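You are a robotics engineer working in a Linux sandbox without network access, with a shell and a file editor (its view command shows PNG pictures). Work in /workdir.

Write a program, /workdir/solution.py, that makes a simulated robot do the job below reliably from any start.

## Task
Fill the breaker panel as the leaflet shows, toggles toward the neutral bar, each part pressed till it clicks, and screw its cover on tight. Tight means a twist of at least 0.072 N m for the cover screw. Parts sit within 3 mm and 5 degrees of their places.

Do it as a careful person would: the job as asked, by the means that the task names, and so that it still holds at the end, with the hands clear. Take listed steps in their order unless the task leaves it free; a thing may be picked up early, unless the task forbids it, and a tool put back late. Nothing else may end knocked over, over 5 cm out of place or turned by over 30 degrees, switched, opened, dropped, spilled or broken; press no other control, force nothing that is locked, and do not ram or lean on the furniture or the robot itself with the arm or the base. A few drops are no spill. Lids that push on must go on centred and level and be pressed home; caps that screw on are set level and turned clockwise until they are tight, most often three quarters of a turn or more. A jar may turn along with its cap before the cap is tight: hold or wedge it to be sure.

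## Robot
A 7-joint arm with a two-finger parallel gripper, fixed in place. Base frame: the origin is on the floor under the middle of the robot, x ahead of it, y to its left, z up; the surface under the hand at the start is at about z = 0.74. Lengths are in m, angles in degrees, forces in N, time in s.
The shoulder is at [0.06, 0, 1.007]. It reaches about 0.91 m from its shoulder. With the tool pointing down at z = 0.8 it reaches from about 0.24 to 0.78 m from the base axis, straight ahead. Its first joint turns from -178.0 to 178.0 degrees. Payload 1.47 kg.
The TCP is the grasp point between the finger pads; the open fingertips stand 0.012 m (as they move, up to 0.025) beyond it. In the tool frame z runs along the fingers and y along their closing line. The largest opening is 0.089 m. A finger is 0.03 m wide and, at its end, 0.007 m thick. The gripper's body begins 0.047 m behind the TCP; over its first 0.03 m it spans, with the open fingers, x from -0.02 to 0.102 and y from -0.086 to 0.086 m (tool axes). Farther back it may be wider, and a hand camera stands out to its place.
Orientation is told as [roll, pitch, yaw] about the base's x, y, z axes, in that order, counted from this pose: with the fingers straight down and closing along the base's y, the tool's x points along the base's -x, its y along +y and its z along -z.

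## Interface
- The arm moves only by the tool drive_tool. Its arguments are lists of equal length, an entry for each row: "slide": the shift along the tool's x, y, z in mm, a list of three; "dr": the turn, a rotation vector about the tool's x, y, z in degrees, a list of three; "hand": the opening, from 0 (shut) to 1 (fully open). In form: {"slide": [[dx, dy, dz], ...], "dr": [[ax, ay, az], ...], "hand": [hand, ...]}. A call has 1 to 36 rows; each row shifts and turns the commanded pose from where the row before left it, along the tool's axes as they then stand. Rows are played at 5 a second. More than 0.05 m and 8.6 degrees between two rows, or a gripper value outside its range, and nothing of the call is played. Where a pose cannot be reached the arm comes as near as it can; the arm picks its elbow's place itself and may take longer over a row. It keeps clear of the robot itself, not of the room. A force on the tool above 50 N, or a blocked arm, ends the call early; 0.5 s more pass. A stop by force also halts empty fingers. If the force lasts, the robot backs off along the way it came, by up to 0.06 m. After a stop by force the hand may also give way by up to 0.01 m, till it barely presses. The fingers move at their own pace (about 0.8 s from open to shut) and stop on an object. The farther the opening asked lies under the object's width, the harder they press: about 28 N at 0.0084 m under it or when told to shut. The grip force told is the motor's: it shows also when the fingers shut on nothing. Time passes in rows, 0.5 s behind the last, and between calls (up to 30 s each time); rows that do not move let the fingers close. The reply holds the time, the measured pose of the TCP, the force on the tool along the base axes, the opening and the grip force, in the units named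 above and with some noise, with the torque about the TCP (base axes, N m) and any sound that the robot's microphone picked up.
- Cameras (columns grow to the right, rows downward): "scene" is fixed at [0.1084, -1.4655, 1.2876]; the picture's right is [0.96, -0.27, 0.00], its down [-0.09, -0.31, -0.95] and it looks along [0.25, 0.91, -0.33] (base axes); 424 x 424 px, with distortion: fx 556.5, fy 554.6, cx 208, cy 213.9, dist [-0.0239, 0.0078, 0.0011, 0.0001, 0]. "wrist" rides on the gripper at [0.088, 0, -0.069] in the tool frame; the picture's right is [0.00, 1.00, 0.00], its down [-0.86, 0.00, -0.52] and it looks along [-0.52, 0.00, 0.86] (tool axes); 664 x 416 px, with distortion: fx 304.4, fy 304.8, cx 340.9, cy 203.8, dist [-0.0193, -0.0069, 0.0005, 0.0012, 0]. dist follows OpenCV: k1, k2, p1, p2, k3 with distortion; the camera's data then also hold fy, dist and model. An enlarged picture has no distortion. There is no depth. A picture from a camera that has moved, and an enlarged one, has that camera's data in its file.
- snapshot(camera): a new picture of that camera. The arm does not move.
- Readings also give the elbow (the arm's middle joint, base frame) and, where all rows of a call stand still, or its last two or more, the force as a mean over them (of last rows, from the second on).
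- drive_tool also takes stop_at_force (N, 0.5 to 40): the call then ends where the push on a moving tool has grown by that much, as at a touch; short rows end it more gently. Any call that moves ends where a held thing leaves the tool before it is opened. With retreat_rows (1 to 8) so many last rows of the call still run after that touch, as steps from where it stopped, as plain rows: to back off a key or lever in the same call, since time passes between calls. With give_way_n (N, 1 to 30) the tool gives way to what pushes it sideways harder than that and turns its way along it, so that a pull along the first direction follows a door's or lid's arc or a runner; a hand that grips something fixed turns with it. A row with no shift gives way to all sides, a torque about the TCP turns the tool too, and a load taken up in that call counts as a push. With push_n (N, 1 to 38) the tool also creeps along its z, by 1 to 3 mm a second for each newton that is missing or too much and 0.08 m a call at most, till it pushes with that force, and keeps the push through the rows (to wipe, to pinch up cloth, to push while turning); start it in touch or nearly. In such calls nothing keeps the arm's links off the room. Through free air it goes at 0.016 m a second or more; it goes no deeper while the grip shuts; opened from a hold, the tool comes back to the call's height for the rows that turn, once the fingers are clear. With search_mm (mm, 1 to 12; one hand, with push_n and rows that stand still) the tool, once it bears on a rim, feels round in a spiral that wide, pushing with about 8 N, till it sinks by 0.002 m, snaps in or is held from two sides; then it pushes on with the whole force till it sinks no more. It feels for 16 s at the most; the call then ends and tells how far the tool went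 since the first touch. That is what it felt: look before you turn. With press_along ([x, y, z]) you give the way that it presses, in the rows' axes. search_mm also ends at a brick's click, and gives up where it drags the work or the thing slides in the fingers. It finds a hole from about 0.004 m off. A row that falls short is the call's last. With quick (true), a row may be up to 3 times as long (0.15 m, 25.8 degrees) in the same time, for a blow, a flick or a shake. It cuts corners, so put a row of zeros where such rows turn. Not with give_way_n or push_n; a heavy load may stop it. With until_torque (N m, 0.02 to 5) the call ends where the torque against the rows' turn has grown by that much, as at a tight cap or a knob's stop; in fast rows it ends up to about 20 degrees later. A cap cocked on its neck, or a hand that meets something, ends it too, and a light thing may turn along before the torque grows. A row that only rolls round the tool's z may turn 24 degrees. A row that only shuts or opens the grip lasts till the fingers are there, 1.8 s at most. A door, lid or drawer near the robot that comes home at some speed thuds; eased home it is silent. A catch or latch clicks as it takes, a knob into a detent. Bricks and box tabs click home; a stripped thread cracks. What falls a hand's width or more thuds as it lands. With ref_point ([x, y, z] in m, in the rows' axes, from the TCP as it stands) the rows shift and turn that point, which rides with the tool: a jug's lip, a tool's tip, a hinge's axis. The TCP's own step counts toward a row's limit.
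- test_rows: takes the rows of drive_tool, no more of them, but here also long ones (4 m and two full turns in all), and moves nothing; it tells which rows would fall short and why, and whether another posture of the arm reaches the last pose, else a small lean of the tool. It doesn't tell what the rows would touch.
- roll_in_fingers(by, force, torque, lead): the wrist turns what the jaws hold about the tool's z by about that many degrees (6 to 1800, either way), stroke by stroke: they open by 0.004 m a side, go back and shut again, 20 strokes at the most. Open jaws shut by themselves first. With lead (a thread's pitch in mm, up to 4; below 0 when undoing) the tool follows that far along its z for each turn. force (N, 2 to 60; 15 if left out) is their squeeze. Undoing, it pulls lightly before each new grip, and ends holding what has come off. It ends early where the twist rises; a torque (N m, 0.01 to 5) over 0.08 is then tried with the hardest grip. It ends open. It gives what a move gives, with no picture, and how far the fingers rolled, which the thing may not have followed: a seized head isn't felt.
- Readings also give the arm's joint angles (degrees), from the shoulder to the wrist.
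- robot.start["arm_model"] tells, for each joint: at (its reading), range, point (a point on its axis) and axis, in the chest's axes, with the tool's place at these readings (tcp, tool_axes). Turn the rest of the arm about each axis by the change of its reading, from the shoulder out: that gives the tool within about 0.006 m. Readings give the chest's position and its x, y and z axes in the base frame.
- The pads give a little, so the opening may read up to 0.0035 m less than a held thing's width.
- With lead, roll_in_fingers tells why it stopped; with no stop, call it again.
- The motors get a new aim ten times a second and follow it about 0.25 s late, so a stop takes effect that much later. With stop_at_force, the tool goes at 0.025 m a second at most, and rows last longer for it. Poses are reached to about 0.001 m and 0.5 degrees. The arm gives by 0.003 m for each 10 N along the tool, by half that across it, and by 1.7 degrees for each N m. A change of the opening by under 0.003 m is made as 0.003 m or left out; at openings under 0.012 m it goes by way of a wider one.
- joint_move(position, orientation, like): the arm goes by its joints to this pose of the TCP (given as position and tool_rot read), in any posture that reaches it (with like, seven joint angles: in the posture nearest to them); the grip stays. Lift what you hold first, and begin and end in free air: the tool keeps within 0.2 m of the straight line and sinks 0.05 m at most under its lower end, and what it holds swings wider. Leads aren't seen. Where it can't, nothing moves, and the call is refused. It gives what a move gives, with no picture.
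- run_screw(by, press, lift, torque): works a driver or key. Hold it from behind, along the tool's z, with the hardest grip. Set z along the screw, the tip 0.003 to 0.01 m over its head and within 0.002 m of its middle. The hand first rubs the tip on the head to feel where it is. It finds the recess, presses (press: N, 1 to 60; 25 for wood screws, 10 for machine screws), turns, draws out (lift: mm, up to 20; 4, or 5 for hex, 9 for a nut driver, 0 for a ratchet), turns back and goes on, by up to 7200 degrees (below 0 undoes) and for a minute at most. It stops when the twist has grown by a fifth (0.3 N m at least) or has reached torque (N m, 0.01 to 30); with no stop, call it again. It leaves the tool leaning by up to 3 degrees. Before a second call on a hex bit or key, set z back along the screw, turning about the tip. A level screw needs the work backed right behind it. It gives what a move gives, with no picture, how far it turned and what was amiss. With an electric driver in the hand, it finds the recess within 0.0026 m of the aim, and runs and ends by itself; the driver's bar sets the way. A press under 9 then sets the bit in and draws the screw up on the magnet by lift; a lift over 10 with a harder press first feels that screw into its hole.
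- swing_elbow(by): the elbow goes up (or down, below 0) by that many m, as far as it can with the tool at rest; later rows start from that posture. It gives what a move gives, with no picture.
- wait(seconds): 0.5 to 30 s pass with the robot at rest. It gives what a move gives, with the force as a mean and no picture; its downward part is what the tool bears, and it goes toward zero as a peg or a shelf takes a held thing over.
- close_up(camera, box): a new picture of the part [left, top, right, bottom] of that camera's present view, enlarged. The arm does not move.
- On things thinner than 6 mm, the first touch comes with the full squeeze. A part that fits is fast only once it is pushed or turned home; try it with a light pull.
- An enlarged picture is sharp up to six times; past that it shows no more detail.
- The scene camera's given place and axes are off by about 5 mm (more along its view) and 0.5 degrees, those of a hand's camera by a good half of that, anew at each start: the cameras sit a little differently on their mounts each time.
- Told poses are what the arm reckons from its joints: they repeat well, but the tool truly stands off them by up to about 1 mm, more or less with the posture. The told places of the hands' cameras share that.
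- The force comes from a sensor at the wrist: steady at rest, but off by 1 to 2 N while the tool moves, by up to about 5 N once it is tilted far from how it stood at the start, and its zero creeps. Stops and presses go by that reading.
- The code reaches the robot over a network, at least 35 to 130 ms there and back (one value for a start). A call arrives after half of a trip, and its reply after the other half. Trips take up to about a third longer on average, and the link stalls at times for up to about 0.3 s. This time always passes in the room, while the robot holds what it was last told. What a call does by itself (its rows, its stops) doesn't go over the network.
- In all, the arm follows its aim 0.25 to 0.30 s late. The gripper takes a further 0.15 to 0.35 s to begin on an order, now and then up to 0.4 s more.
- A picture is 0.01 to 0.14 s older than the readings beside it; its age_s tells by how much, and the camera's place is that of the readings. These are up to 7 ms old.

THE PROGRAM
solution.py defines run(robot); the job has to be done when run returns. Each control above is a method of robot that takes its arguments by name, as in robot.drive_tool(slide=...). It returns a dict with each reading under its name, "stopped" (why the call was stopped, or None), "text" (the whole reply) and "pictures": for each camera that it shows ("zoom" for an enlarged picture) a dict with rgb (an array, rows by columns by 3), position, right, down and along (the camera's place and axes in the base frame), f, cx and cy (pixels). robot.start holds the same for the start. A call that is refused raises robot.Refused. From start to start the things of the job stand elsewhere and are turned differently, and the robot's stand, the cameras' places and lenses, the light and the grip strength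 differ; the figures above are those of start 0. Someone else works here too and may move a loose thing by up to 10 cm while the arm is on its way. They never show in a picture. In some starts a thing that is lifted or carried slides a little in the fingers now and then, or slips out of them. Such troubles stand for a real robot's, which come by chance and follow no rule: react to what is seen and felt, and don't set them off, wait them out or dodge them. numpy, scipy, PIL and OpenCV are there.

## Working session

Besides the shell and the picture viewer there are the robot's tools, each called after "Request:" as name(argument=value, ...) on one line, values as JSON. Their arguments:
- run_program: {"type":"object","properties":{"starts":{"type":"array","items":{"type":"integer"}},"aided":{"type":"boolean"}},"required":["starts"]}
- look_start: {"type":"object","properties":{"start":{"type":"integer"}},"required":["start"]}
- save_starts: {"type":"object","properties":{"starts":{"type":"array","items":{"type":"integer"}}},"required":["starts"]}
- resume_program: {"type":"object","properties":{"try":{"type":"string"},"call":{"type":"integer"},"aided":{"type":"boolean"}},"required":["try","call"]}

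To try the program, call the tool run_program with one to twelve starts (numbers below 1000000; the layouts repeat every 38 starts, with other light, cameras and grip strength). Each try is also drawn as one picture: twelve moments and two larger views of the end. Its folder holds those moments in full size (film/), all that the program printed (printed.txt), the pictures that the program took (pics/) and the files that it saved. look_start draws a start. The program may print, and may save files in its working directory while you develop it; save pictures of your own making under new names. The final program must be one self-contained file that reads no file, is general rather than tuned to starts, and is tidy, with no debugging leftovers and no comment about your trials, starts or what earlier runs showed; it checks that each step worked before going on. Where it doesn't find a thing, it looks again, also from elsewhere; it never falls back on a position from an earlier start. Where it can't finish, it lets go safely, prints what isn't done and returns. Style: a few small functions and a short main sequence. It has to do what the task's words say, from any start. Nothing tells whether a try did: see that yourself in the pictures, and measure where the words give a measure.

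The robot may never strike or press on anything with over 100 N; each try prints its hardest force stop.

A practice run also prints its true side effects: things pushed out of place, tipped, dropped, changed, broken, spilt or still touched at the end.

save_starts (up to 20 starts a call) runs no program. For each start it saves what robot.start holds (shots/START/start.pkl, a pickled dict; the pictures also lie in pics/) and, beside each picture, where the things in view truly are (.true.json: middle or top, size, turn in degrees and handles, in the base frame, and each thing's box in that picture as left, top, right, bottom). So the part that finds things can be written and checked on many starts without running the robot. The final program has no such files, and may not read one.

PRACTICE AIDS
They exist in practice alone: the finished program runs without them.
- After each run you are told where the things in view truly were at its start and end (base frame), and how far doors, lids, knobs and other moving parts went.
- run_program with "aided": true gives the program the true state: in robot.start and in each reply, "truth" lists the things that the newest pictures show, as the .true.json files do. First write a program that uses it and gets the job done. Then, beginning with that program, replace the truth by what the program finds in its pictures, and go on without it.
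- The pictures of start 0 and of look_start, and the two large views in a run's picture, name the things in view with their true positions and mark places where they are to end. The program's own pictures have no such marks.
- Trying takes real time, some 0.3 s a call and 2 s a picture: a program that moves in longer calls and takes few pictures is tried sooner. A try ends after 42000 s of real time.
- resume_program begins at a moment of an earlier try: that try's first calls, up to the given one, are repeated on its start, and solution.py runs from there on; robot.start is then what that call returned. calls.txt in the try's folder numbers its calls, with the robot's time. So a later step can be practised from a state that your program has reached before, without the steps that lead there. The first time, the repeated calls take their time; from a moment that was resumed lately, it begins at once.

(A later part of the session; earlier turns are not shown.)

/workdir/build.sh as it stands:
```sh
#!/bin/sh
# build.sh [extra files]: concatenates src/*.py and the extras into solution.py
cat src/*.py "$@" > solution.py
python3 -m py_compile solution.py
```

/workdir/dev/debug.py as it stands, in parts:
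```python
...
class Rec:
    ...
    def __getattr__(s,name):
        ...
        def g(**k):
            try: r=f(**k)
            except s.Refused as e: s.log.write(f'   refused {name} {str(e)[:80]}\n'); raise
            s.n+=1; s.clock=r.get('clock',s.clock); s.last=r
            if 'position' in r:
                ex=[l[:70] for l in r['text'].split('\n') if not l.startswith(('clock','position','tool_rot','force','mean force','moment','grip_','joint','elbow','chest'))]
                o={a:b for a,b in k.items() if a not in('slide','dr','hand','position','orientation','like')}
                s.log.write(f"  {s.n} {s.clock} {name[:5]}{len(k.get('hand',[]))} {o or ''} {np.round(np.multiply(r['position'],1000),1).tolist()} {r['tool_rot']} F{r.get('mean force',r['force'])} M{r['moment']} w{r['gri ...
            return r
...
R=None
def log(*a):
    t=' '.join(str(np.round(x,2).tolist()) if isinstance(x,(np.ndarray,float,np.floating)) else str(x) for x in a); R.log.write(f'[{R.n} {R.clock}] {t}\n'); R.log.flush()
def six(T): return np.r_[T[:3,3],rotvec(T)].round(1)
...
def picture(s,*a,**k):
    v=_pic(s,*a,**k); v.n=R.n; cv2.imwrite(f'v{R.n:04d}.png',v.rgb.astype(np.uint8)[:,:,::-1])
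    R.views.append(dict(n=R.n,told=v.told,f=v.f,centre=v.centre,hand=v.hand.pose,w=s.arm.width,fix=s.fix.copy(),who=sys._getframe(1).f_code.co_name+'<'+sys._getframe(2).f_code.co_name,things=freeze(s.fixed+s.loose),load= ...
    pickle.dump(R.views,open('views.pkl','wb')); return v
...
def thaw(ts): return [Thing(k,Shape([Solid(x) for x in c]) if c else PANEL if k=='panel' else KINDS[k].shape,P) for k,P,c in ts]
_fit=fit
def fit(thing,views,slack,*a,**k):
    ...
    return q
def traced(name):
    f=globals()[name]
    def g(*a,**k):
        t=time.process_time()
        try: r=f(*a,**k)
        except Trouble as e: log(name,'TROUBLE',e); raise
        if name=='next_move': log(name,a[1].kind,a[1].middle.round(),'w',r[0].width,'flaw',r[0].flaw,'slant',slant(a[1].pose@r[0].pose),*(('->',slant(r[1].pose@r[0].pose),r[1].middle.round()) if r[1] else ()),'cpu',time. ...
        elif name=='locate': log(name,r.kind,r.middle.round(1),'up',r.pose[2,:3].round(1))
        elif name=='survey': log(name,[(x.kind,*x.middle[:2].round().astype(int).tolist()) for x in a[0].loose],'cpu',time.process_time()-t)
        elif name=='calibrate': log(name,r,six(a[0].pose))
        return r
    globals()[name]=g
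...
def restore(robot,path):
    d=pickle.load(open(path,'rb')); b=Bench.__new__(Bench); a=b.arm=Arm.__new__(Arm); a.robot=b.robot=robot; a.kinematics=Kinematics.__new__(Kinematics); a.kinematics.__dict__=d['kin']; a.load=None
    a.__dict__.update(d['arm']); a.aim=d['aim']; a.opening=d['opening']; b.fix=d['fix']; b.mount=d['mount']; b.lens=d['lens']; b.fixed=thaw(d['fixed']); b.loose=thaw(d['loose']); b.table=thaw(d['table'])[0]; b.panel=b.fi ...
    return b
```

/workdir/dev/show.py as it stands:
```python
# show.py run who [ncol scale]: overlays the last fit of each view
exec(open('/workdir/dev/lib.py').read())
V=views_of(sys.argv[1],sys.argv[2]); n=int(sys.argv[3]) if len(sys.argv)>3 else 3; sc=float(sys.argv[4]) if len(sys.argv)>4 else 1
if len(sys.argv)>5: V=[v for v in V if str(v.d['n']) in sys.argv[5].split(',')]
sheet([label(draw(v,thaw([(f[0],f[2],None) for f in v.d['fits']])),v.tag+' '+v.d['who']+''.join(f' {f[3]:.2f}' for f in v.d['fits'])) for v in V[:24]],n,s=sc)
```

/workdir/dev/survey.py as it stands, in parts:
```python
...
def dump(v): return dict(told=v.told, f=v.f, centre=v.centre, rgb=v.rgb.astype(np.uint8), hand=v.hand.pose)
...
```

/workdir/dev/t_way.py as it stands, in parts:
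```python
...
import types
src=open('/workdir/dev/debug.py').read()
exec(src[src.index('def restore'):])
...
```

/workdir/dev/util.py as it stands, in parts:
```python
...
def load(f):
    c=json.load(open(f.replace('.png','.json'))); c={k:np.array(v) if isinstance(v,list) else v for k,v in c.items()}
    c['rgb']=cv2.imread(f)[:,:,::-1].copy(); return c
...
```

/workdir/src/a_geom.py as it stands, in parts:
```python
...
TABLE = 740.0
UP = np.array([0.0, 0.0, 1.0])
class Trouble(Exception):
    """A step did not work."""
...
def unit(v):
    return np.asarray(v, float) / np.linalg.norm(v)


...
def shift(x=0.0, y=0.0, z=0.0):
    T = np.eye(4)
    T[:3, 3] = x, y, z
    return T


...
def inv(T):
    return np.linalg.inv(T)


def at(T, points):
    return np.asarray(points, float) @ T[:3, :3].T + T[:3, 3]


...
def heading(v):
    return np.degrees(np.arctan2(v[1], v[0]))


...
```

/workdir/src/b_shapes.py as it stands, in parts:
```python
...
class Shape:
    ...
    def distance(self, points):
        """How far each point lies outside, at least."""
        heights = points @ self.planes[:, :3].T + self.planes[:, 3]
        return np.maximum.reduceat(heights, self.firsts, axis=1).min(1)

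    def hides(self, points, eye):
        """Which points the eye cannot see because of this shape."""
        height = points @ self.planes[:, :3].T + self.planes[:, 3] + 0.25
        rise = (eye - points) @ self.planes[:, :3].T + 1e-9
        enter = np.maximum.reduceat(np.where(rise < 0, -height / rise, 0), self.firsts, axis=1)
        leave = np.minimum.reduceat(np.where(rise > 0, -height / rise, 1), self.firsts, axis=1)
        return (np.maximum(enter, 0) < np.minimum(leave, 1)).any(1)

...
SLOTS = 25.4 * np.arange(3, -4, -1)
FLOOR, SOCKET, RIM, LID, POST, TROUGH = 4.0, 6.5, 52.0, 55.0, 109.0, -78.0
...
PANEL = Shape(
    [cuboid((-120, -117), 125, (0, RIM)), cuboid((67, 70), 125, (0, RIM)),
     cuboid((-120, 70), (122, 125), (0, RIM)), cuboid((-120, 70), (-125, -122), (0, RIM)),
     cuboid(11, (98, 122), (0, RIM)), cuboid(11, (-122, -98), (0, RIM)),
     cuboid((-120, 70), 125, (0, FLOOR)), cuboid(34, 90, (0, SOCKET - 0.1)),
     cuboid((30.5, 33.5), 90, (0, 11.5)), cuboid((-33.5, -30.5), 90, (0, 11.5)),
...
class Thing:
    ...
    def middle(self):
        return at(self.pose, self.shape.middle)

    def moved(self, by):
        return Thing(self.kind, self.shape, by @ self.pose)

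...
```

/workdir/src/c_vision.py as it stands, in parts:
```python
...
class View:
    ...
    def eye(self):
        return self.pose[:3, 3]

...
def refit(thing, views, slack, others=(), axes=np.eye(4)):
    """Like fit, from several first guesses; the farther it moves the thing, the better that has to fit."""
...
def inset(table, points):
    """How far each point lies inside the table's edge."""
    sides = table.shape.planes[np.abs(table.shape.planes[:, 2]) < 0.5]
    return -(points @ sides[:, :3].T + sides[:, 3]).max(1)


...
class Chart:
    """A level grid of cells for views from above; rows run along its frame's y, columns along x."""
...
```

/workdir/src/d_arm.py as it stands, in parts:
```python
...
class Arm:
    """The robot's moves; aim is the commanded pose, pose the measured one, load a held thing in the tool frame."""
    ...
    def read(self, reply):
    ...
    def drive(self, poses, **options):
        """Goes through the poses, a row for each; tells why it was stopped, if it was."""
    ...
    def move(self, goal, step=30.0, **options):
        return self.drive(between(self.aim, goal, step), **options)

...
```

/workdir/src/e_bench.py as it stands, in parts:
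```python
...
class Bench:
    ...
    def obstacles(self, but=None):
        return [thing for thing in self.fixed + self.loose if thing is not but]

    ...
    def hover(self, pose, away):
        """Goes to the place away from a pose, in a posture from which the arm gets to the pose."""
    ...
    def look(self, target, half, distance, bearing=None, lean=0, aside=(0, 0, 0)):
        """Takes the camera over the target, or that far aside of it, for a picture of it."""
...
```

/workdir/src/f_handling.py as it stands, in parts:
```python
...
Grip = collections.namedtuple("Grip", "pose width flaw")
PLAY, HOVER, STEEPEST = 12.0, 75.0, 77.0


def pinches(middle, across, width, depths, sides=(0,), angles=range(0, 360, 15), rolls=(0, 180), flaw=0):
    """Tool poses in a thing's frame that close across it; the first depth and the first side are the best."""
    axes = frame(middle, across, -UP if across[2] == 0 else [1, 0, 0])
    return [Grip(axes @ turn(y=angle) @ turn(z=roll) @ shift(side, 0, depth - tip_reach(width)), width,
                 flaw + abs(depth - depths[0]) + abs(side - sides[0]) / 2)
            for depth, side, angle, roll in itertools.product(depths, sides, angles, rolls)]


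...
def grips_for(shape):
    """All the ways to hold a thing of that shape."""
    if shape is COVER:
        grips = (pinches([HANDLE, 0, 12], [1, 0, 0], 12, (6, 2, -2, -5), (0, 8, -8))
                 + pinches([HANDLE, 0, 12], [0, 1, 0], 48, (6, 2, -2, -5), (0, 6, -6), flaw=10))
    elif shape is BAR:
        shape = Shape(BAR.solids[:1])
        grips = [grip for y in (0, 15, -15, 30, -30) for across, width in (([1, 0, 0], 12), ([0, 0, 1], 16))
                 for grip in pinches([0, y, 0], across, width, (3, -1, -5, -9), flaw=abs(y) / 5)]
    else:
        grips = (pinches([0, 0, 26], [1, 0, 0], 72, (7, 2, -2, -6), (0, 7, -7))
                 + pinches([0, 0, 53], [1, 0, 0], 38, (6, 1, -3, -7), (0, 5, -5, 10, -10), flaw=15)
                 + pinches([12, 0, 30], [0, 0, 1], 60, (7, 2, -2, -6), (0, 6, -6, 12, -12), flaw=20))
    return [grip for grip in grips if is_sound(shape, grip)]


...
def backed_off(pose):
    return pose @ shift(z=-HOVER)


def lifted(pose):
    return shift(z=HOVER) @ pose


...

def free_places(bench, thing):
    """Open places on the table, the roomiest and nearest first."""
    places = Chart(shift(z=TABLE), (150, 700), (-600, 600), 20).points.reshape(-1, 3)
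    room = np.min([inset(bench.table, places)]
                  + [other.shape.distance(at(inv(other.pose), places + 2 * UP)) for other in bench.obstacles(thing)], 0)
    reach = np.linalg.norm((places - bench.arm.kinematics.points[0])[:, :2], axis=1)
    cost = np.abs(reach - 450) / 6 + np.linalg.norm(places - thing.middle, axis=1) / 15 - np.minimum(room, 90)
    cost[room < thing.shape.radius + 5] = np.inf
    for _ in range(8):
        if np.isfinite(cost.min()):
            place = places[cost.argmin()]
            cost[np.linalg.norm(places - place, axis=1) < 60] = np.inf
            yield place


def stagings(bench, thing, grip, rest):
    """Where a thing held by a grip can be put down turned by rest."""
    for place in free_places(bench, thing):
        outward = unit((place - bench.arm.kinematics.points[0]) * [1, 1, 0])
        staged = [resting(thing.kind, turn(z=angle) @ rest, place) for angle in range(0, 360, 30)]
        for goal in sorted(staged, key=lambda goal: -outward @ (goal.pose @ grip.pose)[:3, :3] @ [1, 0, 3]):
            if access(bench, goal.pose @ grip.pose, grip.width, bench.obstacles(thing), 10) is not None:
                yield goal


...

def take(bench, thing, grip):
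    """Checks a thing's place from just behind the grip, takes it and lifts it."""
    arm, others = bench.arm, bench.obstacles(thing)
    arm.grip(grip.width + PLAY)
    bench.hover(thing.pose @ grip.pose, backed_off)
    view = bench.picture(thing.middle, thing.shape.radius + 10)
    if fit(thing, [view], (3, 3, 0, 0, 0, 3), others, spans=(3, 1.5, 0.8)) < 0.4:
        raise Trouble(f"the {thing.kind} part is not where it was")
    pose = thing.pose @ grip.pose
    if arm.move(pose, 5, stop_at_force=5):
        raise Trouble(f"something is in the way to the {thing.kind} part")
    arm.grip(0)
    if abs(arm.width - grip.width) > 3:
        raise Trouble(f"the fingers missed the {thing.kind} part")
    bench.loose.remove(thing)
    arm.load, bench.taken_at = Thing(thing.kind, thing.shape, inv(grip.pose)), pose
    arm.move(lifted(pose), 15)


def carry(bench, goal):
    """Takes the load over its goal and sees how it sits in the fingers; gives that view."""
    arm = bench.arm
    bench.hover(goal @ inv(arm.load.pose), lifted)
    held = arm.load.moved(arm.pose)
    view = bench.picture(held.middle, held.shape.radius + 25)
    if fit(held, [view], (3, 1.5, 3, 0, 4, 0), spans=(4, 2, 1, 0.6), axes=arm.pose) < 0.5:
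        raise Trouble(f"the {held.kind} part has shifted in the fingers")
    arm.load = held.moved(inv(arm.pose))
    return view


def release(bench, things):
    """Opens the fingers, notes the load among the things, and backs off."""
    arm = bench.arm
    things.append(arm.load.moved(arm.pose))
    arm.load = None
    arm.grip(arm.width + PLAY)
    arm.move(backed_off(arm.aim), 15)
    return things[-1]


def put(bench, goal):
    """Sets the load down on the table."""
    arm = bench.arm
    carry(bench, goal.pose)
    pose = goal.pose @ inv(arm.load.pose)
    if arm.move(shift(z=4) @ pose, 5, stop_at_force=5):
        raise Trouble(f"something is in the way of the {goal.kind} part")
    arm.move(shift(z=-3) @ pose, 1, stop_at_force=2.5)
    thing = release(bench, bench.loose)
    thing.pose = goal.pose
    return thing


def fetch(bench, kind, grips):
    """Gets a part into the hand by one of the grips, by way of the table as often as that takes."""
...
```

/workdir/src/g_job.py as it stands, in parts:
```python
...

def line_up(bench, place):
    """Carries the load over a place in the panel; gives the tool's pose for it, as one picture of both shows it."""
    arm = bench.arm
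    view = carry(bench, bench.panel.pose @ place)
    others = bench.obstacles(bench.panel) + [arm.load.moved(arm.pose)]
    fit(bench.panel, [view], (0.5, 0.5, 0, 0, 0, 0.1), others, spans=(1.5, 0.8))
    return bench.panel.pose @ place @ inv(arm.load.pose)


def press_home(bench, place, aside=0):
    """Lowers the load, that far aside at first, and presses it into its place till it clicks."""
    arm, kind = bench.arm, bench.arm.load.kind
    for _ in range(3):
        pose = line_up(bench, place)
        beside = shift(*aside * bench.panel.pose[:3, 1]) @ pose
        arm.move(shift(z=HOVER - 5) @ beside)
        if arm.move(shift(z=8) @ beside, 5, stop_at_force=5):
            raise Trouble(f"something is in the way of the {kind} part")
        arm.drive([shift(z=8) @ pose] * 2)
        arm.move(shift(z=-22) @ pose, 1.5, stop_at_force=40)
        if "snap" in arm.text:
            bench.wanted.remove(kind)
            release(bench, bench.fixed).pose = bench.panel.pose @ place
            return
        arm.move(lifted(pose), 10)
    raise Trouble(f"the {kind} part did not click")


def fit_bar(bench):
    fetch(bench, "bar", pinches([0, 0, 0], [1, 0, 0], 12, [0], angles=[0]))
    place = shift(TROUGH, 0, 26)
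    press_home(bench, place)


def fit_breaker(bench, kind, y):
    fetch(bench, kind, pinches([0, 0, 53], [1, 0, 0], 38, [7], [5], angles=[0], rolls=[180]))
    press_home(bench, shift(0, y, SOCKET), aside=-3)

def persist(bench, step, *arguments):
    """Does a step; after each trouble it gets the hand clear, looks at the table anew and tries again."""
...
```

View /tmp/b.png

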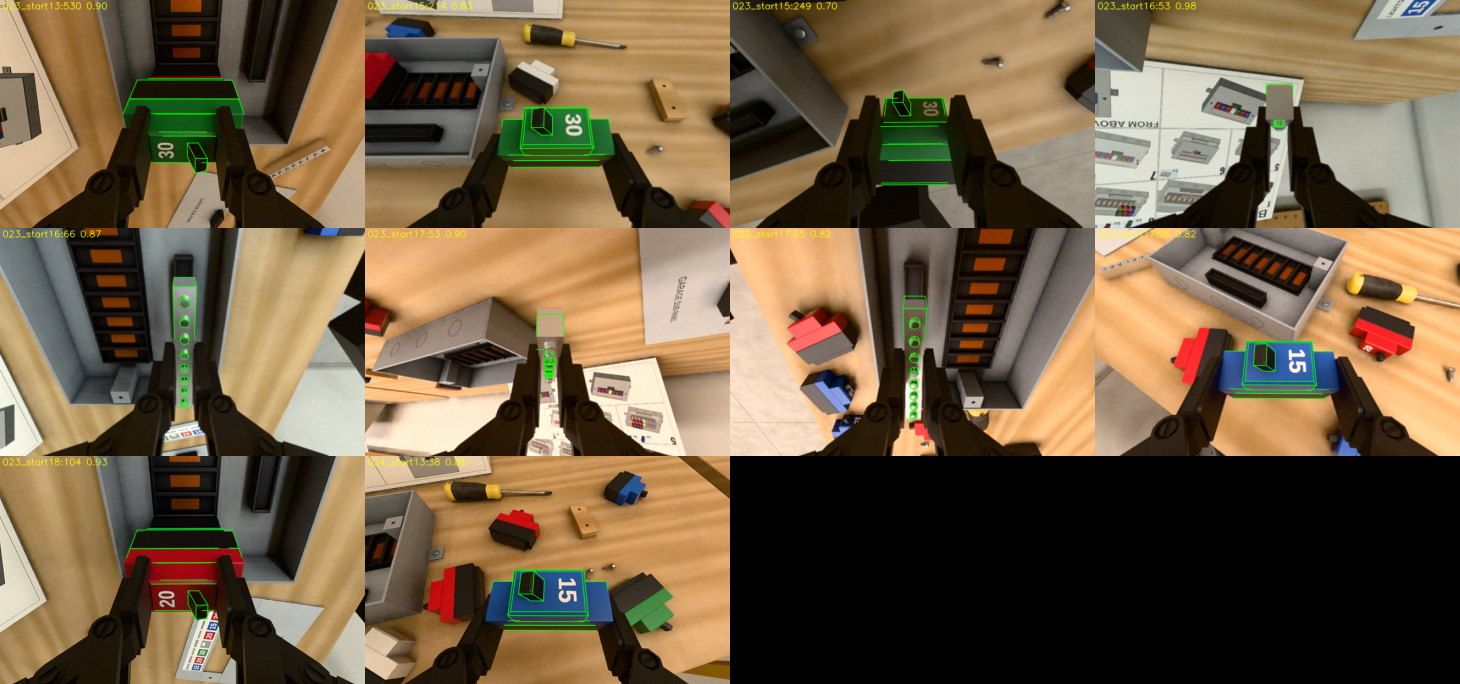

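View /tmp/a.png

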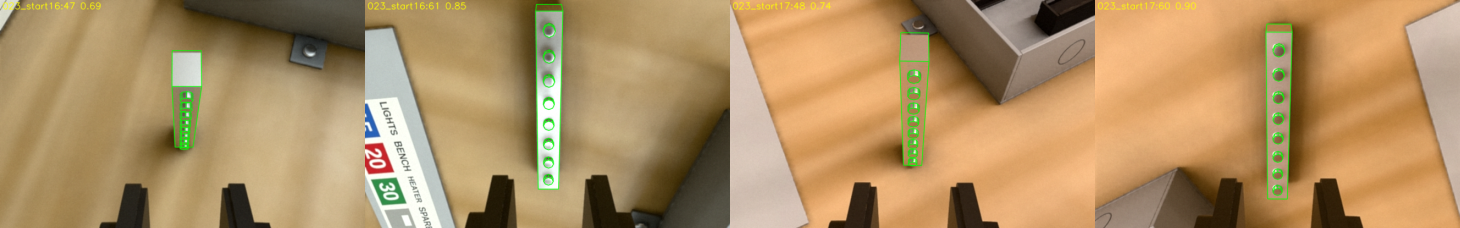

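```bash
cd /workdir; python3 - <<'EOF'
p='src/f_handling.py'; s=open(p).read()
s=s.replace('''        grips = [grip for y in (0, 15, -15, 30, -30) for across, width in (([1, 0, 0], 12), ([0, 0, 1], 16))
                 for grip in pinches([0, y, 0], across, width, (3, -1, -5, -9), flaw=abs(y) / 5)]
''','''        grips = [grip._replace(flaw=grip.flaw + 20 * (grip.pose[1, :3] @ SIGHT) ** 8)
                 for y in (0, 15, -15, 30, -30) for across, width in (([1, 0, 0], 12), ([0, 0, 1], 16))
                 for grip in pinches([0, y, 0], across, width, (3, -1, -5, -9), flaw=abs(y) / 5)]
''')
s=s.replace("PLAY, HOVER, STEEPEST = 12.0, 75.0, 77.0\n","PLAY, HOVER, STEEPEST = 12.0, 75.0, 77.0\nSIGHT = unit([-88, 0, 85])\n")
old=s[s.index('def free_places('):s.index('def stagings(')]
new='''def free_places(bench, thing):
    """Open places on the table: roomy, near, away from the table's edge and not beyond the panel, if may be."""
    places = Chart(shift(z=TABLE + 2), (150, 700), (-600, 600), 20).points.reshape(-1, 3)
    room = np.min([other.shape.distance(at(inv(other.pose), places)) for other in bench.obstacles(thing)], 0)
    edge = inset(bench.table, places)
    reach = np.linalg.norm((places - bench.arm.kinematics.points[0])[:, :2], axis=1)
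    beyond = PANEL.hides(at(inv(bench.panel.pose), places), at(inv(bench.panel.pose), [*thing.middle[:2], TABLE + 2]))
    cost = (np.abs(reach - 450) / 6 + np.linalg.norm(places - thing.middle, axis=1) / 15
            - np.minimum(room, 90) - np.minimum(edge, 150) / 2 + 40 * beyond)
    cost[np.minimum(room, edge) < thing.shape.radius + 5] = np.inf
    for _ in range(8):
        if np.isfinite(cost.min()):
            place = places[cost.argmin()]
            cost[np.linalg.norm(places - place, axis=1) < 60] = np.inf
            yield place - 2 * UP


'''
s=s.replace(old,new)
old=s[s.index('def take('):s.index('def release(')]
new='''def take(bench, thing, grip):
    """Checks a thing's place from just behind the grip, and grips it."""
    arm, others = bench.arm, bench.obstacles(thing)
    arm.grip(grip.width + PLAY)
    bench.hover(thing.pose @ grip.pose, backed_off)
    view = bench.picture(thing.middle, thing.shape.radius + 10)
    if refit(thing, [view], (4, 4, 0, 0, 0, 3), others) < 0.55:
        raise Trouble(f"the {thing.kind} part is not where it was")
    pose = thing.pose @ grip.pose
    if arm.move(pose, 5, stop_at_force=5):
        raise Trouble(f"something is in the way to the {thing.kind} part")
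    arm.grip(0)
    if abs(arm.width - grip.width) > 3:
        raise Trouble(f"the fingers missed the {thing.kind} part")
    bench.loose.remove(thing)
    arm.load, bench.taken_at = Thing(thing.kind, thing.shape, inv(grip.pose)), pose


def carry(bench, goal):
    """Takes the load over its goal."""
    arm = bench.arm
    pose = goal @ inv(arm.load.pose)
    if not arm.glide(pose, backed_off(pose), bench.obstacles()):
        arm.move(lifted(arm.aim), 15)
        bench.hover(pose, lifted)


def check_load(bench):
    """Sees how the load sits in the fingers; gives that view."""
    arm = bench.arm
    held = arm.load.moved(arm.pose)
    view = bench.picture(held.middle, held.shape.radius + 25)
    if refit(held, [view], (4, 1, 4, 0, 6, 0), axes=arm.pose) < 0.55:
        raise Trouble(f"the {held.kind} part has shifted in the fingers")
    arm.load = held.moved(inv(arm.pose))
    return view


'''
s=s.replace(old,new)
s=s.replace('''    carry(bench, goal.pose)
    pose = goal.pose @ inv(arm.load.pose)
    if arm.move(shift(z=4) @ pose, 5, stop_at_force=5):
        raise Trouble(f"something is in the way of the {goal.kind} part")
    arm.move(shift(z=-3) @ pose, 1, stop_at_force=2.5)
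''','''    carry(bench, goal.pose)
    check_load(bench)
    pose = goal.pose @ inv(arm.load.pose)
    if arm.move(shift(z=10) @ pose, 5, stop_at_force=5):
        raise Trouble(f"something is in the way of the {goal.kind} part")
    arm.move(shift(z=-3) @ pose, 1, stop_at_force=2.5)
''')
open(p,'w').write(s)
p='src/g_job.py'; s=open(p).read()
old=s[s.index('def line_up('):s.index('def fit_bar(')]
new='''def line_up(bench, place):
    """The tool's pose that puts the load at a place in the panel, as one picture of both shows it."""
    arm = bench.arm
    view = check_load(bench)
    others = bench.obstacles(bench.panel) + [arm.load.moved(arm.pose)]
    fit(bench.panel, [view], (0.5, 0.5, 0, 0, 0, 0.1), others, spans=(1.5, 0.8))
    return bench.panel.pose @ place @ inv(arm.load.pose)


def press(arm):
    """Presses down step by step, yielding sideways, till it clicks or is too hard; tells whether it clicked."""
    for _ in range(12):
        if arm.move(shift(*0.15 * arm.force[:2], -3) @ arm.aim) or "snap" in arm.text:
            break
    return "snap" in arm.text


def press_home(bench, place, aside=0):
    """Lowers the load, that far aside at first, and presses it into its place till it clicks."""
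    arm, kind = bench.arm, bench.arm.load.kind
    beside = shift(0, aside, 14) @ place
    carry(bench, bench.panel.pose @ beside)
    if arm.move(line_up(bench, beside), 5, stop_at_force=5):
        raise Trouble(f"something is in the way of the {kind} part")
    for _ in range(3):
        pose = line_up(bench, place)
        arm.drive([shift(z=10) @ pose] * 2)
        arm.move(shift(z=-3) @ pose, 1.5, stop_at_force=5)
        if "snap" in arm.text or (arm.pose[2, 3] < pose[2, 3] + 4.5 and press(arm)):
            bench.wanted.remove(kind)
            release(bench, bench.fixed).pose = bench.panel.pose @ place
            return
        arm.move(shift(z=14) @ pose, 5)
    raise Trouble(f"the {kind} part did not click")


'''
s=s.replace(old,new); open(p,'w').write(s)
p='dev/debug.py'; s=open(p).read()
old=s[s.index('_fit=fit'):s.index('def traced')]
new='''def fitlog(_fit):
  def fit(thing,views,slack,*a,**k):
    P=thing.pose.copy(); q=_fit(thing,views,slack,*a,**k); who=sys._getframe(1).f_code.co_name
    if who not in('spot','calibrate','leaflet_in','refit'):
        A=k.get('axes'); A=np.eye(4) if A is None else A; C=shift(*at(P,thing.shape.middle)); C[:3,:3]=A[:3,:3]
        log('fit',who,thing.kind,'q',float(q),six(inv(C)@thing.pose@inv(P)@C)); R.views[-1]['fits'].append((thing.kind,P,thing.pose.copy(),q)); pickle.dump(R.views,open('views.pkl','wb'))
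    return q
  return fit
fit=fitlog(fit); refit=fitlog(refit)
_glide=Arm.glide
def glide(s,*a):
    t=time.process_time(); r=_glide(s,*a); log('glide',r,'cpu',time.process_time()-t); return r
Arm.glide=glide
'''
s=s.replace(old,new)
s=s.replace("            s.n+=1; s.clock","            if name=='test_rows':\n                if 'every row is in reach' not in r: s.log.write(f'   test_rows {str(r)[:150]}\\n')\n                return r\n            s.n+=1; s.clock")
open(p,'w').write(s)
EOF
cat > dev/m2.py <<'EOF'
def run(robot):
    global R; R=robot=Rec(robot)
    b=restore(robot,'/workdir/runs/023_start13/ck_survey.pkl'); arm=b.arm
    persist(b,fit_breaker,'blue',SLOTS[0])
    fetch(b, "bar", pinches([0, 0, 0], [1, 0, 0], 12, [0], angles=[0]))
    place=shift(TROUGH,0,26); carry(b,b.panel.pose@place)
    pose=line_up(b,place); arm.move(shift(z=10)@pose,5,stop_at_force=5); pose=line_up(b,place); log('pose',six(pose)); arm.drive([shift(z=10)@pose]*2); arm.move(shift(z=-12)@pose,1,stop_at_force=3); press(arm); release(b,b.fixed)
    for az in (0,90): b.look(at(b.panel.pose,[TROUGH,0,26]),70,200,heading(b.panel.pose[:3,0])+az,25)
EOF
./build.sh dev/debug.py dev/m2.py
```

```text
(no output)
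```

Request:
resume_program(try="023_start13", call=28)

```text
start 13: the program ran to its end; ended at 215 s after 88 calls; force stops 0; side effects: none; picture: runs/025_start13/film.png
truly, at the start (base frame, m): panel cover middle [0.11, 0.619, 0.75], turned 117.0 degrees; fifteen amp breaker middle [0.517, 0.081, 0.752], turned -32.0 degrees; twenty amp breaker middle [0.279, 0.324, 0.752], turned 45.0 degrees; thirty amp breaker middle [0.588, -0.028, 0.752], turned 59.0 degrees; blank filler middle [0.38, 0.209, 0.752], turned -172.0 degrees; twenty amp breaker middle [0.619, 0.191, 0.752], turned -171.0 degrees; fifteen amp breaker middle [0.808, 0.06, 0.752], turned 82.0 degrees; twenty amp breaker middle [0.48, 0.192, 0.752], turned -45.0 degrees; neutral bar middle [0.399, 0.722, 0.746], turned 88.0 degrees; cover screw middle [0.628, 0.03, 0.743], turned -172.0 degrees; cover screw middle [0.601, 0.05, 0.743], turned -121.0 degrees
truly, at the end (base frame, m): panel cover middle [0.11, 0.619, 0.75], turned 117.0 degrees; fifteen amp breaker middle [0.381, 0.446, 0.782], turned -45.0 degrees; twenty amp breaker middle [0.279, 0.324, 0.752], turned 45.0 degrees; thirty amp breaker middle [0.588, -0.028, 0.752], turned 59.0 degrees; blank filler middle [0.38, 0.209, 0.752], turned -172.0 degrees; twenty amp breaker middle [0.619, 0.191, 0.752], turned -171.0 degrees; fifteen amp breaker middle [0.808, 0.06, 0.752], turned 82.0 degrees; twenty amp breaker middle [0.48, 0.192, 0.752], turned -45.0 degrees; neutral bar middle [0.38, 0.337, 0.768], turned 135.0 degrees; cover screw middle [0.628, 0.03, 0.743], turned -172.0 degrees; cover screw middle [0.601, 0.05, 0.743], turned -121.0 degrees; cross screwdriver middle [0.678, 0.277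, 0.755], turned -56.0 degrees; breaker panel leaflet middle [0.641, 0.562, 0.873], turned -44.0 degrees
```

```bash
cd /workdir; cut -c1-210 runs/025_start13/log.txt; python3 dev/show.py '025*' '' 4 0.55
```

```text
  29 43.2 joint0  [476.2, 38.2, 908.3] [0.2, 18.4, -134.4] F[0.0, 0.0, -0.2] M[0.01, 0.0, -0.02] w0.0 
[30 43.2] locate blue [518.0, 80.9, 752.2] up [0.0, -1.0, 0.0]
[30 43.2] next_move blue [518.0, 81.0, 752.0] w 72 flaw 3.5 slant 30.0 -> 60.0 [530.0, 100.0, 775.0] cpu 2.75
  31 49.2 drive2  [476.3, 38.3, 908.5] [0.2, 18.4, -134.8] F[0.15, -0.03, -0.12] M[0.02, 0.02, -0.01] w83.5 
  32 51.7 joint0  [494.9, 96.6, 830.7] [-0.1, -29.9, -31.9] F[0.3, 0.0, 0.3] M[-0.05, 0.05, 0.0] w83.5 
[33 51.7] fit take blue q 0.91 [-0.1, 0.4, 0.0, -0.0, 0.0, 0.1]
  34 57.1 drive15 {'stop_at_force': 5} [525.8, 76.0, 765.3] [-0.1, -29.8, -32.1] F[0.1, -0.1, 0.0] M[-0.04, 0.03, 0.01] w83.5 
  35 59.0 drive2  [525.7, 75.9, 765.3] [-0.1, -29.9, -32.0] F[-0.03, -0.1, 0.16] M[-0.01, 0.03, 0.01] w72.0 
  36 64.4 drive23  [524.0, 89.0, 805.0] [-0.1, 60.2, -119.9] F[0.0, 0.2, -1.8] M[0.03, -0.03, -0.09] w72.0 
[36 64.4] glide True cpu 0.03
[37 64.4] fit check_load blue q 0.83 [0.1, -0.5, 0.5, -0.0, -0.4, 0.0]
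  38 67.5 drive6 {'stop_at_force': 5} [523.6, 88.3, 775.5] [0.3, 60.4, -119.8] F[-0.1, 0.4, -1.7] M[-0.01, -0.03, -0.13] w72.0 
  39 70.8 drive14 {'stop_at_force': 2.5} [523.8, 88.3, 765.3] [0.2, 60.5, -120.0] F[0.3, -0.1, -0.1] M[-0.02, 0.02, -0.1] w72.0 ['stopped in row 13: the force on the tool changed by as much as was ask']
  40 72.2 drive2  [523.7, 88.4, 765.3] [0.2, 60.5, -120.0] F[-0.01, 0.11, -0.37] M[-0.01, -0.02, -0.11] w83.5 
  41 73.8 drive5  [490.5, 31.8, 802.4] [0.2, 60.4, -120.0] F[0.0, 0.4, -0.4] M[-0.02, -0.01, -0.1] w83.5 
[41 73.8] next_move blue [530.0, 100.0, 775.0] w 38 flaw 0.0 slant 0.0 cpu 0.01
  42 75.5 drive2  [490.5, 31.9, 802.7] [0.2, 60.4, -120.0] F[-0.02, 0.19, -0.4] M[-0.01, -0.01, -0.09] w49.7 
  43 82.1 joint0  [522.3, 95.0, 929.3] [0.2, 0.1, 60.0] F[0.2, 0.0, -0.1] M[0.02, 0.03, 0.0] w49.7 
  44 83.0 joint0  [527.8, 95.6, 884.2] [0.2, 0.1, 60.0] F[0.2, 0.0, 0.2] M[0.0, 0.04, 0.01] w49.7 
[45 83.0] fit take blue q 0.89 [0.8, -0.5, 0.0, 0.0, 0.0, -0.4]
  46 87.9 drive15 {'stop_at_force': 5} [528.6, 95.1, 810.3] [0.2, 0.1, 59.5] F[0.1, -0.2, 0.1] M[0.04, 0.02, 0.01] w49.7 
  47 89.5 drive2  [528.7, 95.2, 810.3] [0.2, 0.1, 59.5] F[0.06, -0.19, 0.26] M[0.05, 0.03, 0.01] w37.9 
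  48 96.4 drive30  [386.8, 440.8, 879.5] [0.1, 0.0, 134.9] F[0.3, -0.5, -1.2] M[0.07, 0.05, 0.01] w37.9 
[48 96.4] glide True cpu 0.19
[49 96.4] fit check_load blue q 0.9 [-0.4, -0.1, 0.4, 0.0, -0.1, 0.0]
[49 96.4] fit line_up panel q 1.0 [-0.4, 0.6, 0.0, 0.0, 0.0, 0.0]
  50 100.0 drive10 {'stop_at_force': 5} [387.3, 441.3, 830.3] [0.0, -0.1, 135.0] F[0.3, -0.2, -1.0] M[0.02, 0.04, -0.01] w37.9 
[51 100.0] fit check_load blue q 0.8 [0.6, -0.0, -0.2, -0.0, -0.4, 0.0]
[51 100.0] fit line_up panel q 0.95 [0.1, -0.2, 0.0, 0.0, 0.0, 0.0]
  52 102.0 drive2  [383.6, 444.1, 825.6] [-0.1, 0.6, 135.0] F[0.2, -0.2, -1.0] M[0.03, 0.04, 0.0] w37.9 
  53 104.0 drive9 {'stop_at_force': 5} [384.0, 443.8, 820.8] [-0.1, 0.6, 135.0] F[-0.1, -0.7, -0.1] M[-0.01, 0.06, 0.0] w37.9 ['stopped in row 7: the force on the tool changed by as much as was aske']
  54 105.0 drive2  [384.1, 443.9, 830.5] [-0.2, 0.5, 135.0] F[0.1, -0.1, -1.0] M[0.01, 0.04, -0.01] w37.9 
[55 105.0] fit check_load blue q 0.79 [-0.3, 0.1, 0.6, -0.0, 0.3, 0.0]
[55 105.0] fit line_up panel q 0.96 [0.0, 0.1, 0.0, 0.0, 0.0, -0.0]
  56 106.8 drive2  [384.5, 444.5, 827.3] [0.1, -0.1, 135.0] F[0.1, -0.3, -1.0] M[0.04, 0.02, 0.0] w37.9 
  57 108.9 drive9 {'stop_at_force': 5} [384.8, 443.4, 820.2] [0.2, -0.1, 135.0] F[0.0, -0.2, -1.0] M[0.02, 0.01, 0.01] w37.9 ['stopped in row 7: the force on the tool changed by as much as was aske']
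  58 109.7 drive1  [384.8, 443.3, 817.9] [0.2, -0.1, 135.0] F[0.1, -0.1, -0.9] M[0.01, 0.04, 0.01] w37.9 
  59 110.5 drive1  [384.8, 443.4, 817.8] [0.2, -0.1, 135.0] F[-1.4, -2.4, 5.1] M[-0.09, 0.14, 0.04] w37.9 
  60 111.3 drive1  [384.9, 443.5, 817.7] [0.3, -0.1, 135.1] F[-2.3, -4.0, 8.9] M[-0.14, 0.21, 0.05] w37.9 
  61 112.2 drive1  [384.8, 443.5, 817.7] [0.3, 0.0, 135.0] F[-2.6, -5.1, 13.4] M[-0.24, 0.25, 0.05] w37.9 
  62 113.0 drive1  [384.9, 443.4, 817.6] [0.2, -0.1, 135.1] F[-4.0, -6.3, 18.5] M[-0.28, 0.34, 0.08] w37.9 
  63 113.8 drive1  [384.9, 443.2, 817.4] [0.1, -0.3, 135.2] F[-4.4, -6.3, 22.4] M[-0.26, 0.4, 0.07] w37.9 
  64 114.6 drive1  [384.4, 443.5, 816.4] [-0.2, -0.1, 135.1] F[-4.4, -6.5, 25.5] M[-0.3, 0.3, 0.06] w37.9 ['heard: snap']
  65 116.5 drive2  [384.4, 443.4, 816.4] [-0.2, -0.1, 135.1] F[0.08, -0.18, 0.14] M[0.03, 0.02, 0.01] w50.4 
  66 118.3 drive6  [382.4, 440.1, 875.4] [-0.2, -0.1, 135.1] F[0.2, -0.1, -0.2] M[0.0, 0.05, 0.0] w50.4 
  67 120.2 joint0  [329.6, 703.0, 900.9] [-22.4, 9.2, 129.5] F[0.2, -0.3, 0.0] M[0.01, 0.04, 0.02] w50.4 
[68 120.2] fit rolled_by_studs bar q 0.22 [0.7, -2.4, 0.0, 0.0, 0.0, -3.8]
[68 120.2] fit rolled_by_studs bar q 0.62 [-0.1, 0.1, 0.0, -0.0, 0.0, 0.1]
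[68 120.2] fit rolled_by_studs bar q 0.52 [-3.0, -0.7, 0.0, 0.0, 0.0, -0.3]
[68 120.2] fit rolled_by_studs bar q 0.46 [-2.4, 0.9, 0.0, -0.0, -0.0, 0.0]
[68 120.2] locate bar [400.5, 724.0, 746.0] up [-1.0, 0.0, 0.0]
[68 120.2] next_move bar [401.0, 724.0, 746.0] w 16 flaw 29.71 slant 30.0 -> 60.0 [210.0, 460.0, 790.0] cpu 1.28
  69 124.1 drive2  [330.0, 703.7, 901.1] [-22.5, 9.1, 129.5] F[0.0, -0.07, -0.07] M[-0.02, 0.0, -0.02] w28.3 
  70 125.5 joint0  [397.4, 701.3, 836.4] [-0.1, -30.0, 87.5] F[0.0, 0.0, -0.4] M[0.05, 0.02, -0.03] w28.3 
[71 125.5] fit take bar q 0.85 [-0.2, -0.2, 0.0, 0.0, -0.0, 0.0]
  72 130.4 drive15 {'stop_at_force': 5} [398.9, 738.8, 772.0] [-0.2, -30.0, 87.6] F[0.0, 0.0, 0.0] M[0.0, 0.02, -0.03] w28.3 
  73 132.0 drive2  [398.8, 738.8, 771.9] [-0.2, -30.0, 87.6] F[0.09, -0.06, 0.06] M[-0.01, 0.01, -0.03] w16.1 
  74 139.2 drive31  [198.3, 437.1, 844.9] [0.0, 60.1, -120.1] F[0.1, 0.1, -0.8] M[-0.01, 0.01, -0.08] w16.1 
[74 139.2] glide True cpu 0.09
[75 139.2] fit check_load bar q 0.93 [1.0, -0.6, -0.3, 0.0, -0.0, -0.0]
  76 143.4 drive13 {'stop_at_force': 5} [198.8, 436.3, 784.1] [0.0, 60.1, -120.2] F[-0.1, 0.2, -0.9] M[-0.02, 0.0, -0.1] w16.1 
  77 146.6 drive13 {'stop_at_force': 2.5} [198.3, 436.2, 773.3] [0.0, 60.1, -120.2] F[-0.3, -0.4, 0.3] M[0.0, -0.01, -0.09] w16.1 ['stopped in row 13: the force on the tool changed by as much as was ask']
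  78 148.2 drive2  [198.3, 436.2, 773.3] [0.0, 60.1, -120.2] F[-0.16, 0.01, -0.34] M[0.0, -0.03, -0.1] w28.1 
  79 150.1 drive6  [165.5, 379.7, 810.5] [0.1, 60.1, -120.1] F[-0.1, 0.3, -0.5] M[0.0, -0.02, -0.11] w28.1 
[79 150.1] next_move bar [210.0, 460.0, 790.0] w 12 flaw 8.0 slant 60.0 -> 30.0 [210.0, 440.0, 750.0] cpu 0.08
  80 151.6 drive2  [166.6, 380.2, 810.5] [0.1, 60.1, -120.1] F[-0.1, 0.19, -0.52] M[0.02, -0.03, -0.09] w24.0 
  81 152.8 joint0  [170.2, 391.1, 869.8] [0.1, 60.1, -120.1] F[-0.1, 0.2, -0.6] M[0.02, -0.03, -0.1] w24.0 
  82 157.5 joint0  [132.7, 504.2, 842.4] [-0.2, -59.9, -29.8] F[0.1, -0.7, -0.2] M[-0.09, 0.03, 0.05] w24.0 
[83 157.5] fit take bar q 0.91 [0.5, -0.0, 0.0, -0.0, -0.0, -0.2]
  84 162.8 drive16 {'stop_at_force': 5} [189.6, 472.5, 805.2] [0.0, -59.8, -30.0] F[-0.1, -0.2, -0.1] M[-0.11, 0.02, 0.02] w24.0 
  85 164.4 drive2  [189.4, 472.5, 805.2] [0.0, -59.8, -30.0] F[0.04, -0.04, -0.16] M[-0.11, -0.01, 0.02] w12.0 
  86 170.6 drive27  [196.5, 432.7, 813.5] [-0.1, 29.9, -150.0] F[0.1, 0.2, -0.5] M[-0.05, 0.04, -0.03] w12.0 
[86 170.6] glide True cpu 0.04
[87 170.6] fit check_load bar q 0.94 [0.0, 0.2, 1.4, 0.0, -0.4, 0.0]
  88 173.2 drive6 {'stop_at_force': 5} [196.4, 432.3, 785.4] [0.1, 30.3, -149.9] F[-0.1, 0.0, -0.5] M[-0.03, 0.0, -0.02] w12.0 
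  89 176.6 drive14 {'stop_at_force': 2.5} [196.4, 432.3, 774.7] [0.1, 30.2, -149.8] F[-0.1, 0.0, 0.1] M[-0.01, 0.02, 0.0] w12.0 ['stopped in row 14: the force on the tool changed by as much as was ask']
  90 178.0 drive2  [196.4, 432.3, 774.7] [0.1, 30.2, -149.9] F[-0.04, -0.03, -0.03] M[-0.01, 0.01, -0.01] w24.0 
  91 179.8 drive6  [163.2, 412.6, 839.0] [0.1, 30.3, -149.8] F[0.0, -0.1, -0.3] M[0.0, 0.01, 0.0] w24.0 
[91 179.8] next_move bar [210.0, 440.0, 750.0] w 12 flaw 0.0 slant 0.0 cpu 0.01
  92 180.9 drive2  [163.3, 413.1, 839.1] [0.1, 30.3, -149.9] F[0.0, -0.12, -0.1] M[0.01, 0.0, 0.0] w24.0 
  93 183.0 joint0  [209.7, 439.8, 847.1] [-0.2, -0.2, -149.9] F[0.1, 0.0, 0.1] M[0.01, 0.02, 0.01] w24.0 
[94 183.0] fit take bar q 0.92 [0.3, 0.3, 0.0, 0.0, 0.0, -0.0]
  95 188.0 drive15 {'stop_at_force': 5} [210.4, 440.7, 772.8] [-0.2, -0.2, -149.9] F[0.2, -0.1, 0.2] M[0.02, 0.04, 0.0] w24.0 
  96 189.6 drive2  [210.4, 440.7, 772.8] [-0.2, -0.2, -149.9] F[0.13, -0.17, 0.26] M[0.02, 0.04, 0.0] w12.0 
  97 196.1 drive28  [379.9, 337.8, 843.1] [0.0, 0.0, -45.1] F[0.2, -0.2, -0.5] M[0.02, 0.05, 0.01] w12.0 
[97 196.1] glide True cpu 0.17
[98 196.1] fit check_load bar q 0.88 [-0.5, 0.3, 0.3, -0.0, 0.5, -0.0]
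[98 196.1] fit line_up panel q 1.0 [-0.0, -0.3, 0.0, 0.0, 0.0, 0.0]
  99 199.7 drive9 {'stop_at_force': 5} [379.1, 338.1, 800.2] [-0.2, -0.5, -45.2] F[0.2, -0.2, -0.2] M[0.03, 0.05, 0.01] w12.0 
[100 199.7] fit check_load bar q 0.88 [0.1, -0.2, -0.0, -0.0, 0.0, -0.0]
[100 199.7] fit line_up panel q 1.0 [0.1, 0.2, 0.0, 0.0, 0.0, 0.0]
[100 199.7] pose [379.5, 338.3, 790.7, 68.6, 165.9, -0.3]
  101 201.7 drive2  [379.1, 338.2, 800.5] [-0.2, -0.5, -45.1] F[0.1, -0.3, -0.4] M[0.05, 0.04, 0.01] w12.0 
  102 204.0 drive22 {'stop_at_force': 3} [379.5, 338.4, 794.2] [-0.2, -0.5, -45.1] F[0.1, -0.3, 0.6] M[0.01, 0.08, 0.01] w12.0 ['stopped in row 9: the force on the tool changed by as much as was aske']
  103 204.8 drive1  [379.7, 338.5, 794.0] [-0.2, -0.4, -45.0] F[-1.4, -2.1, 6.4] M[-0.03, 0.19, 0.1] w12.0 
  104 205.7 drive1  [379.7, 338.5, 793.9] [-0.1, -0.4, -44.9] F[-1.9, -3.6, 11.8] M[-0.09, 0.21, 0.17] w12.0 
  105 206.5 drive1  [379.1, 338.5, 793.1] [0.0, -0.4, -44.9] F[-3.9, -2.9, 13.8] M[-0.05, 0.25, 0.01] w12.0 ['heard: snap']
  106 208.3 drive2  [379.1, 338.4, 793.1] [0.0, -0.4, -44.9] F[0.13, -0.09, 0.3] M[0.01, 0.06, 0.01] w24.0 
  107 209.9 drive5  [378.0, 337.4, 859.8] [0.0, -0.4, -44.9] F[0.1, -0.1, -0.1] M[0.01, 0.03, 0.0] w24.0 
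  108 212.5 joint0  [373.0, 330.9, 887.3] [0.0, -6.6, -134.7] F[0.2, 0.0, 0.0] M[0.01, 0.05, 0.01] w24.0 
  110 215.1 joint0  [386.8, 331.2, 887.1] [-0.1, -6.6, -44.9] F[0.1, -0.4, -0.2] M[0.06, 0.02, 0.02] w24.0 
```

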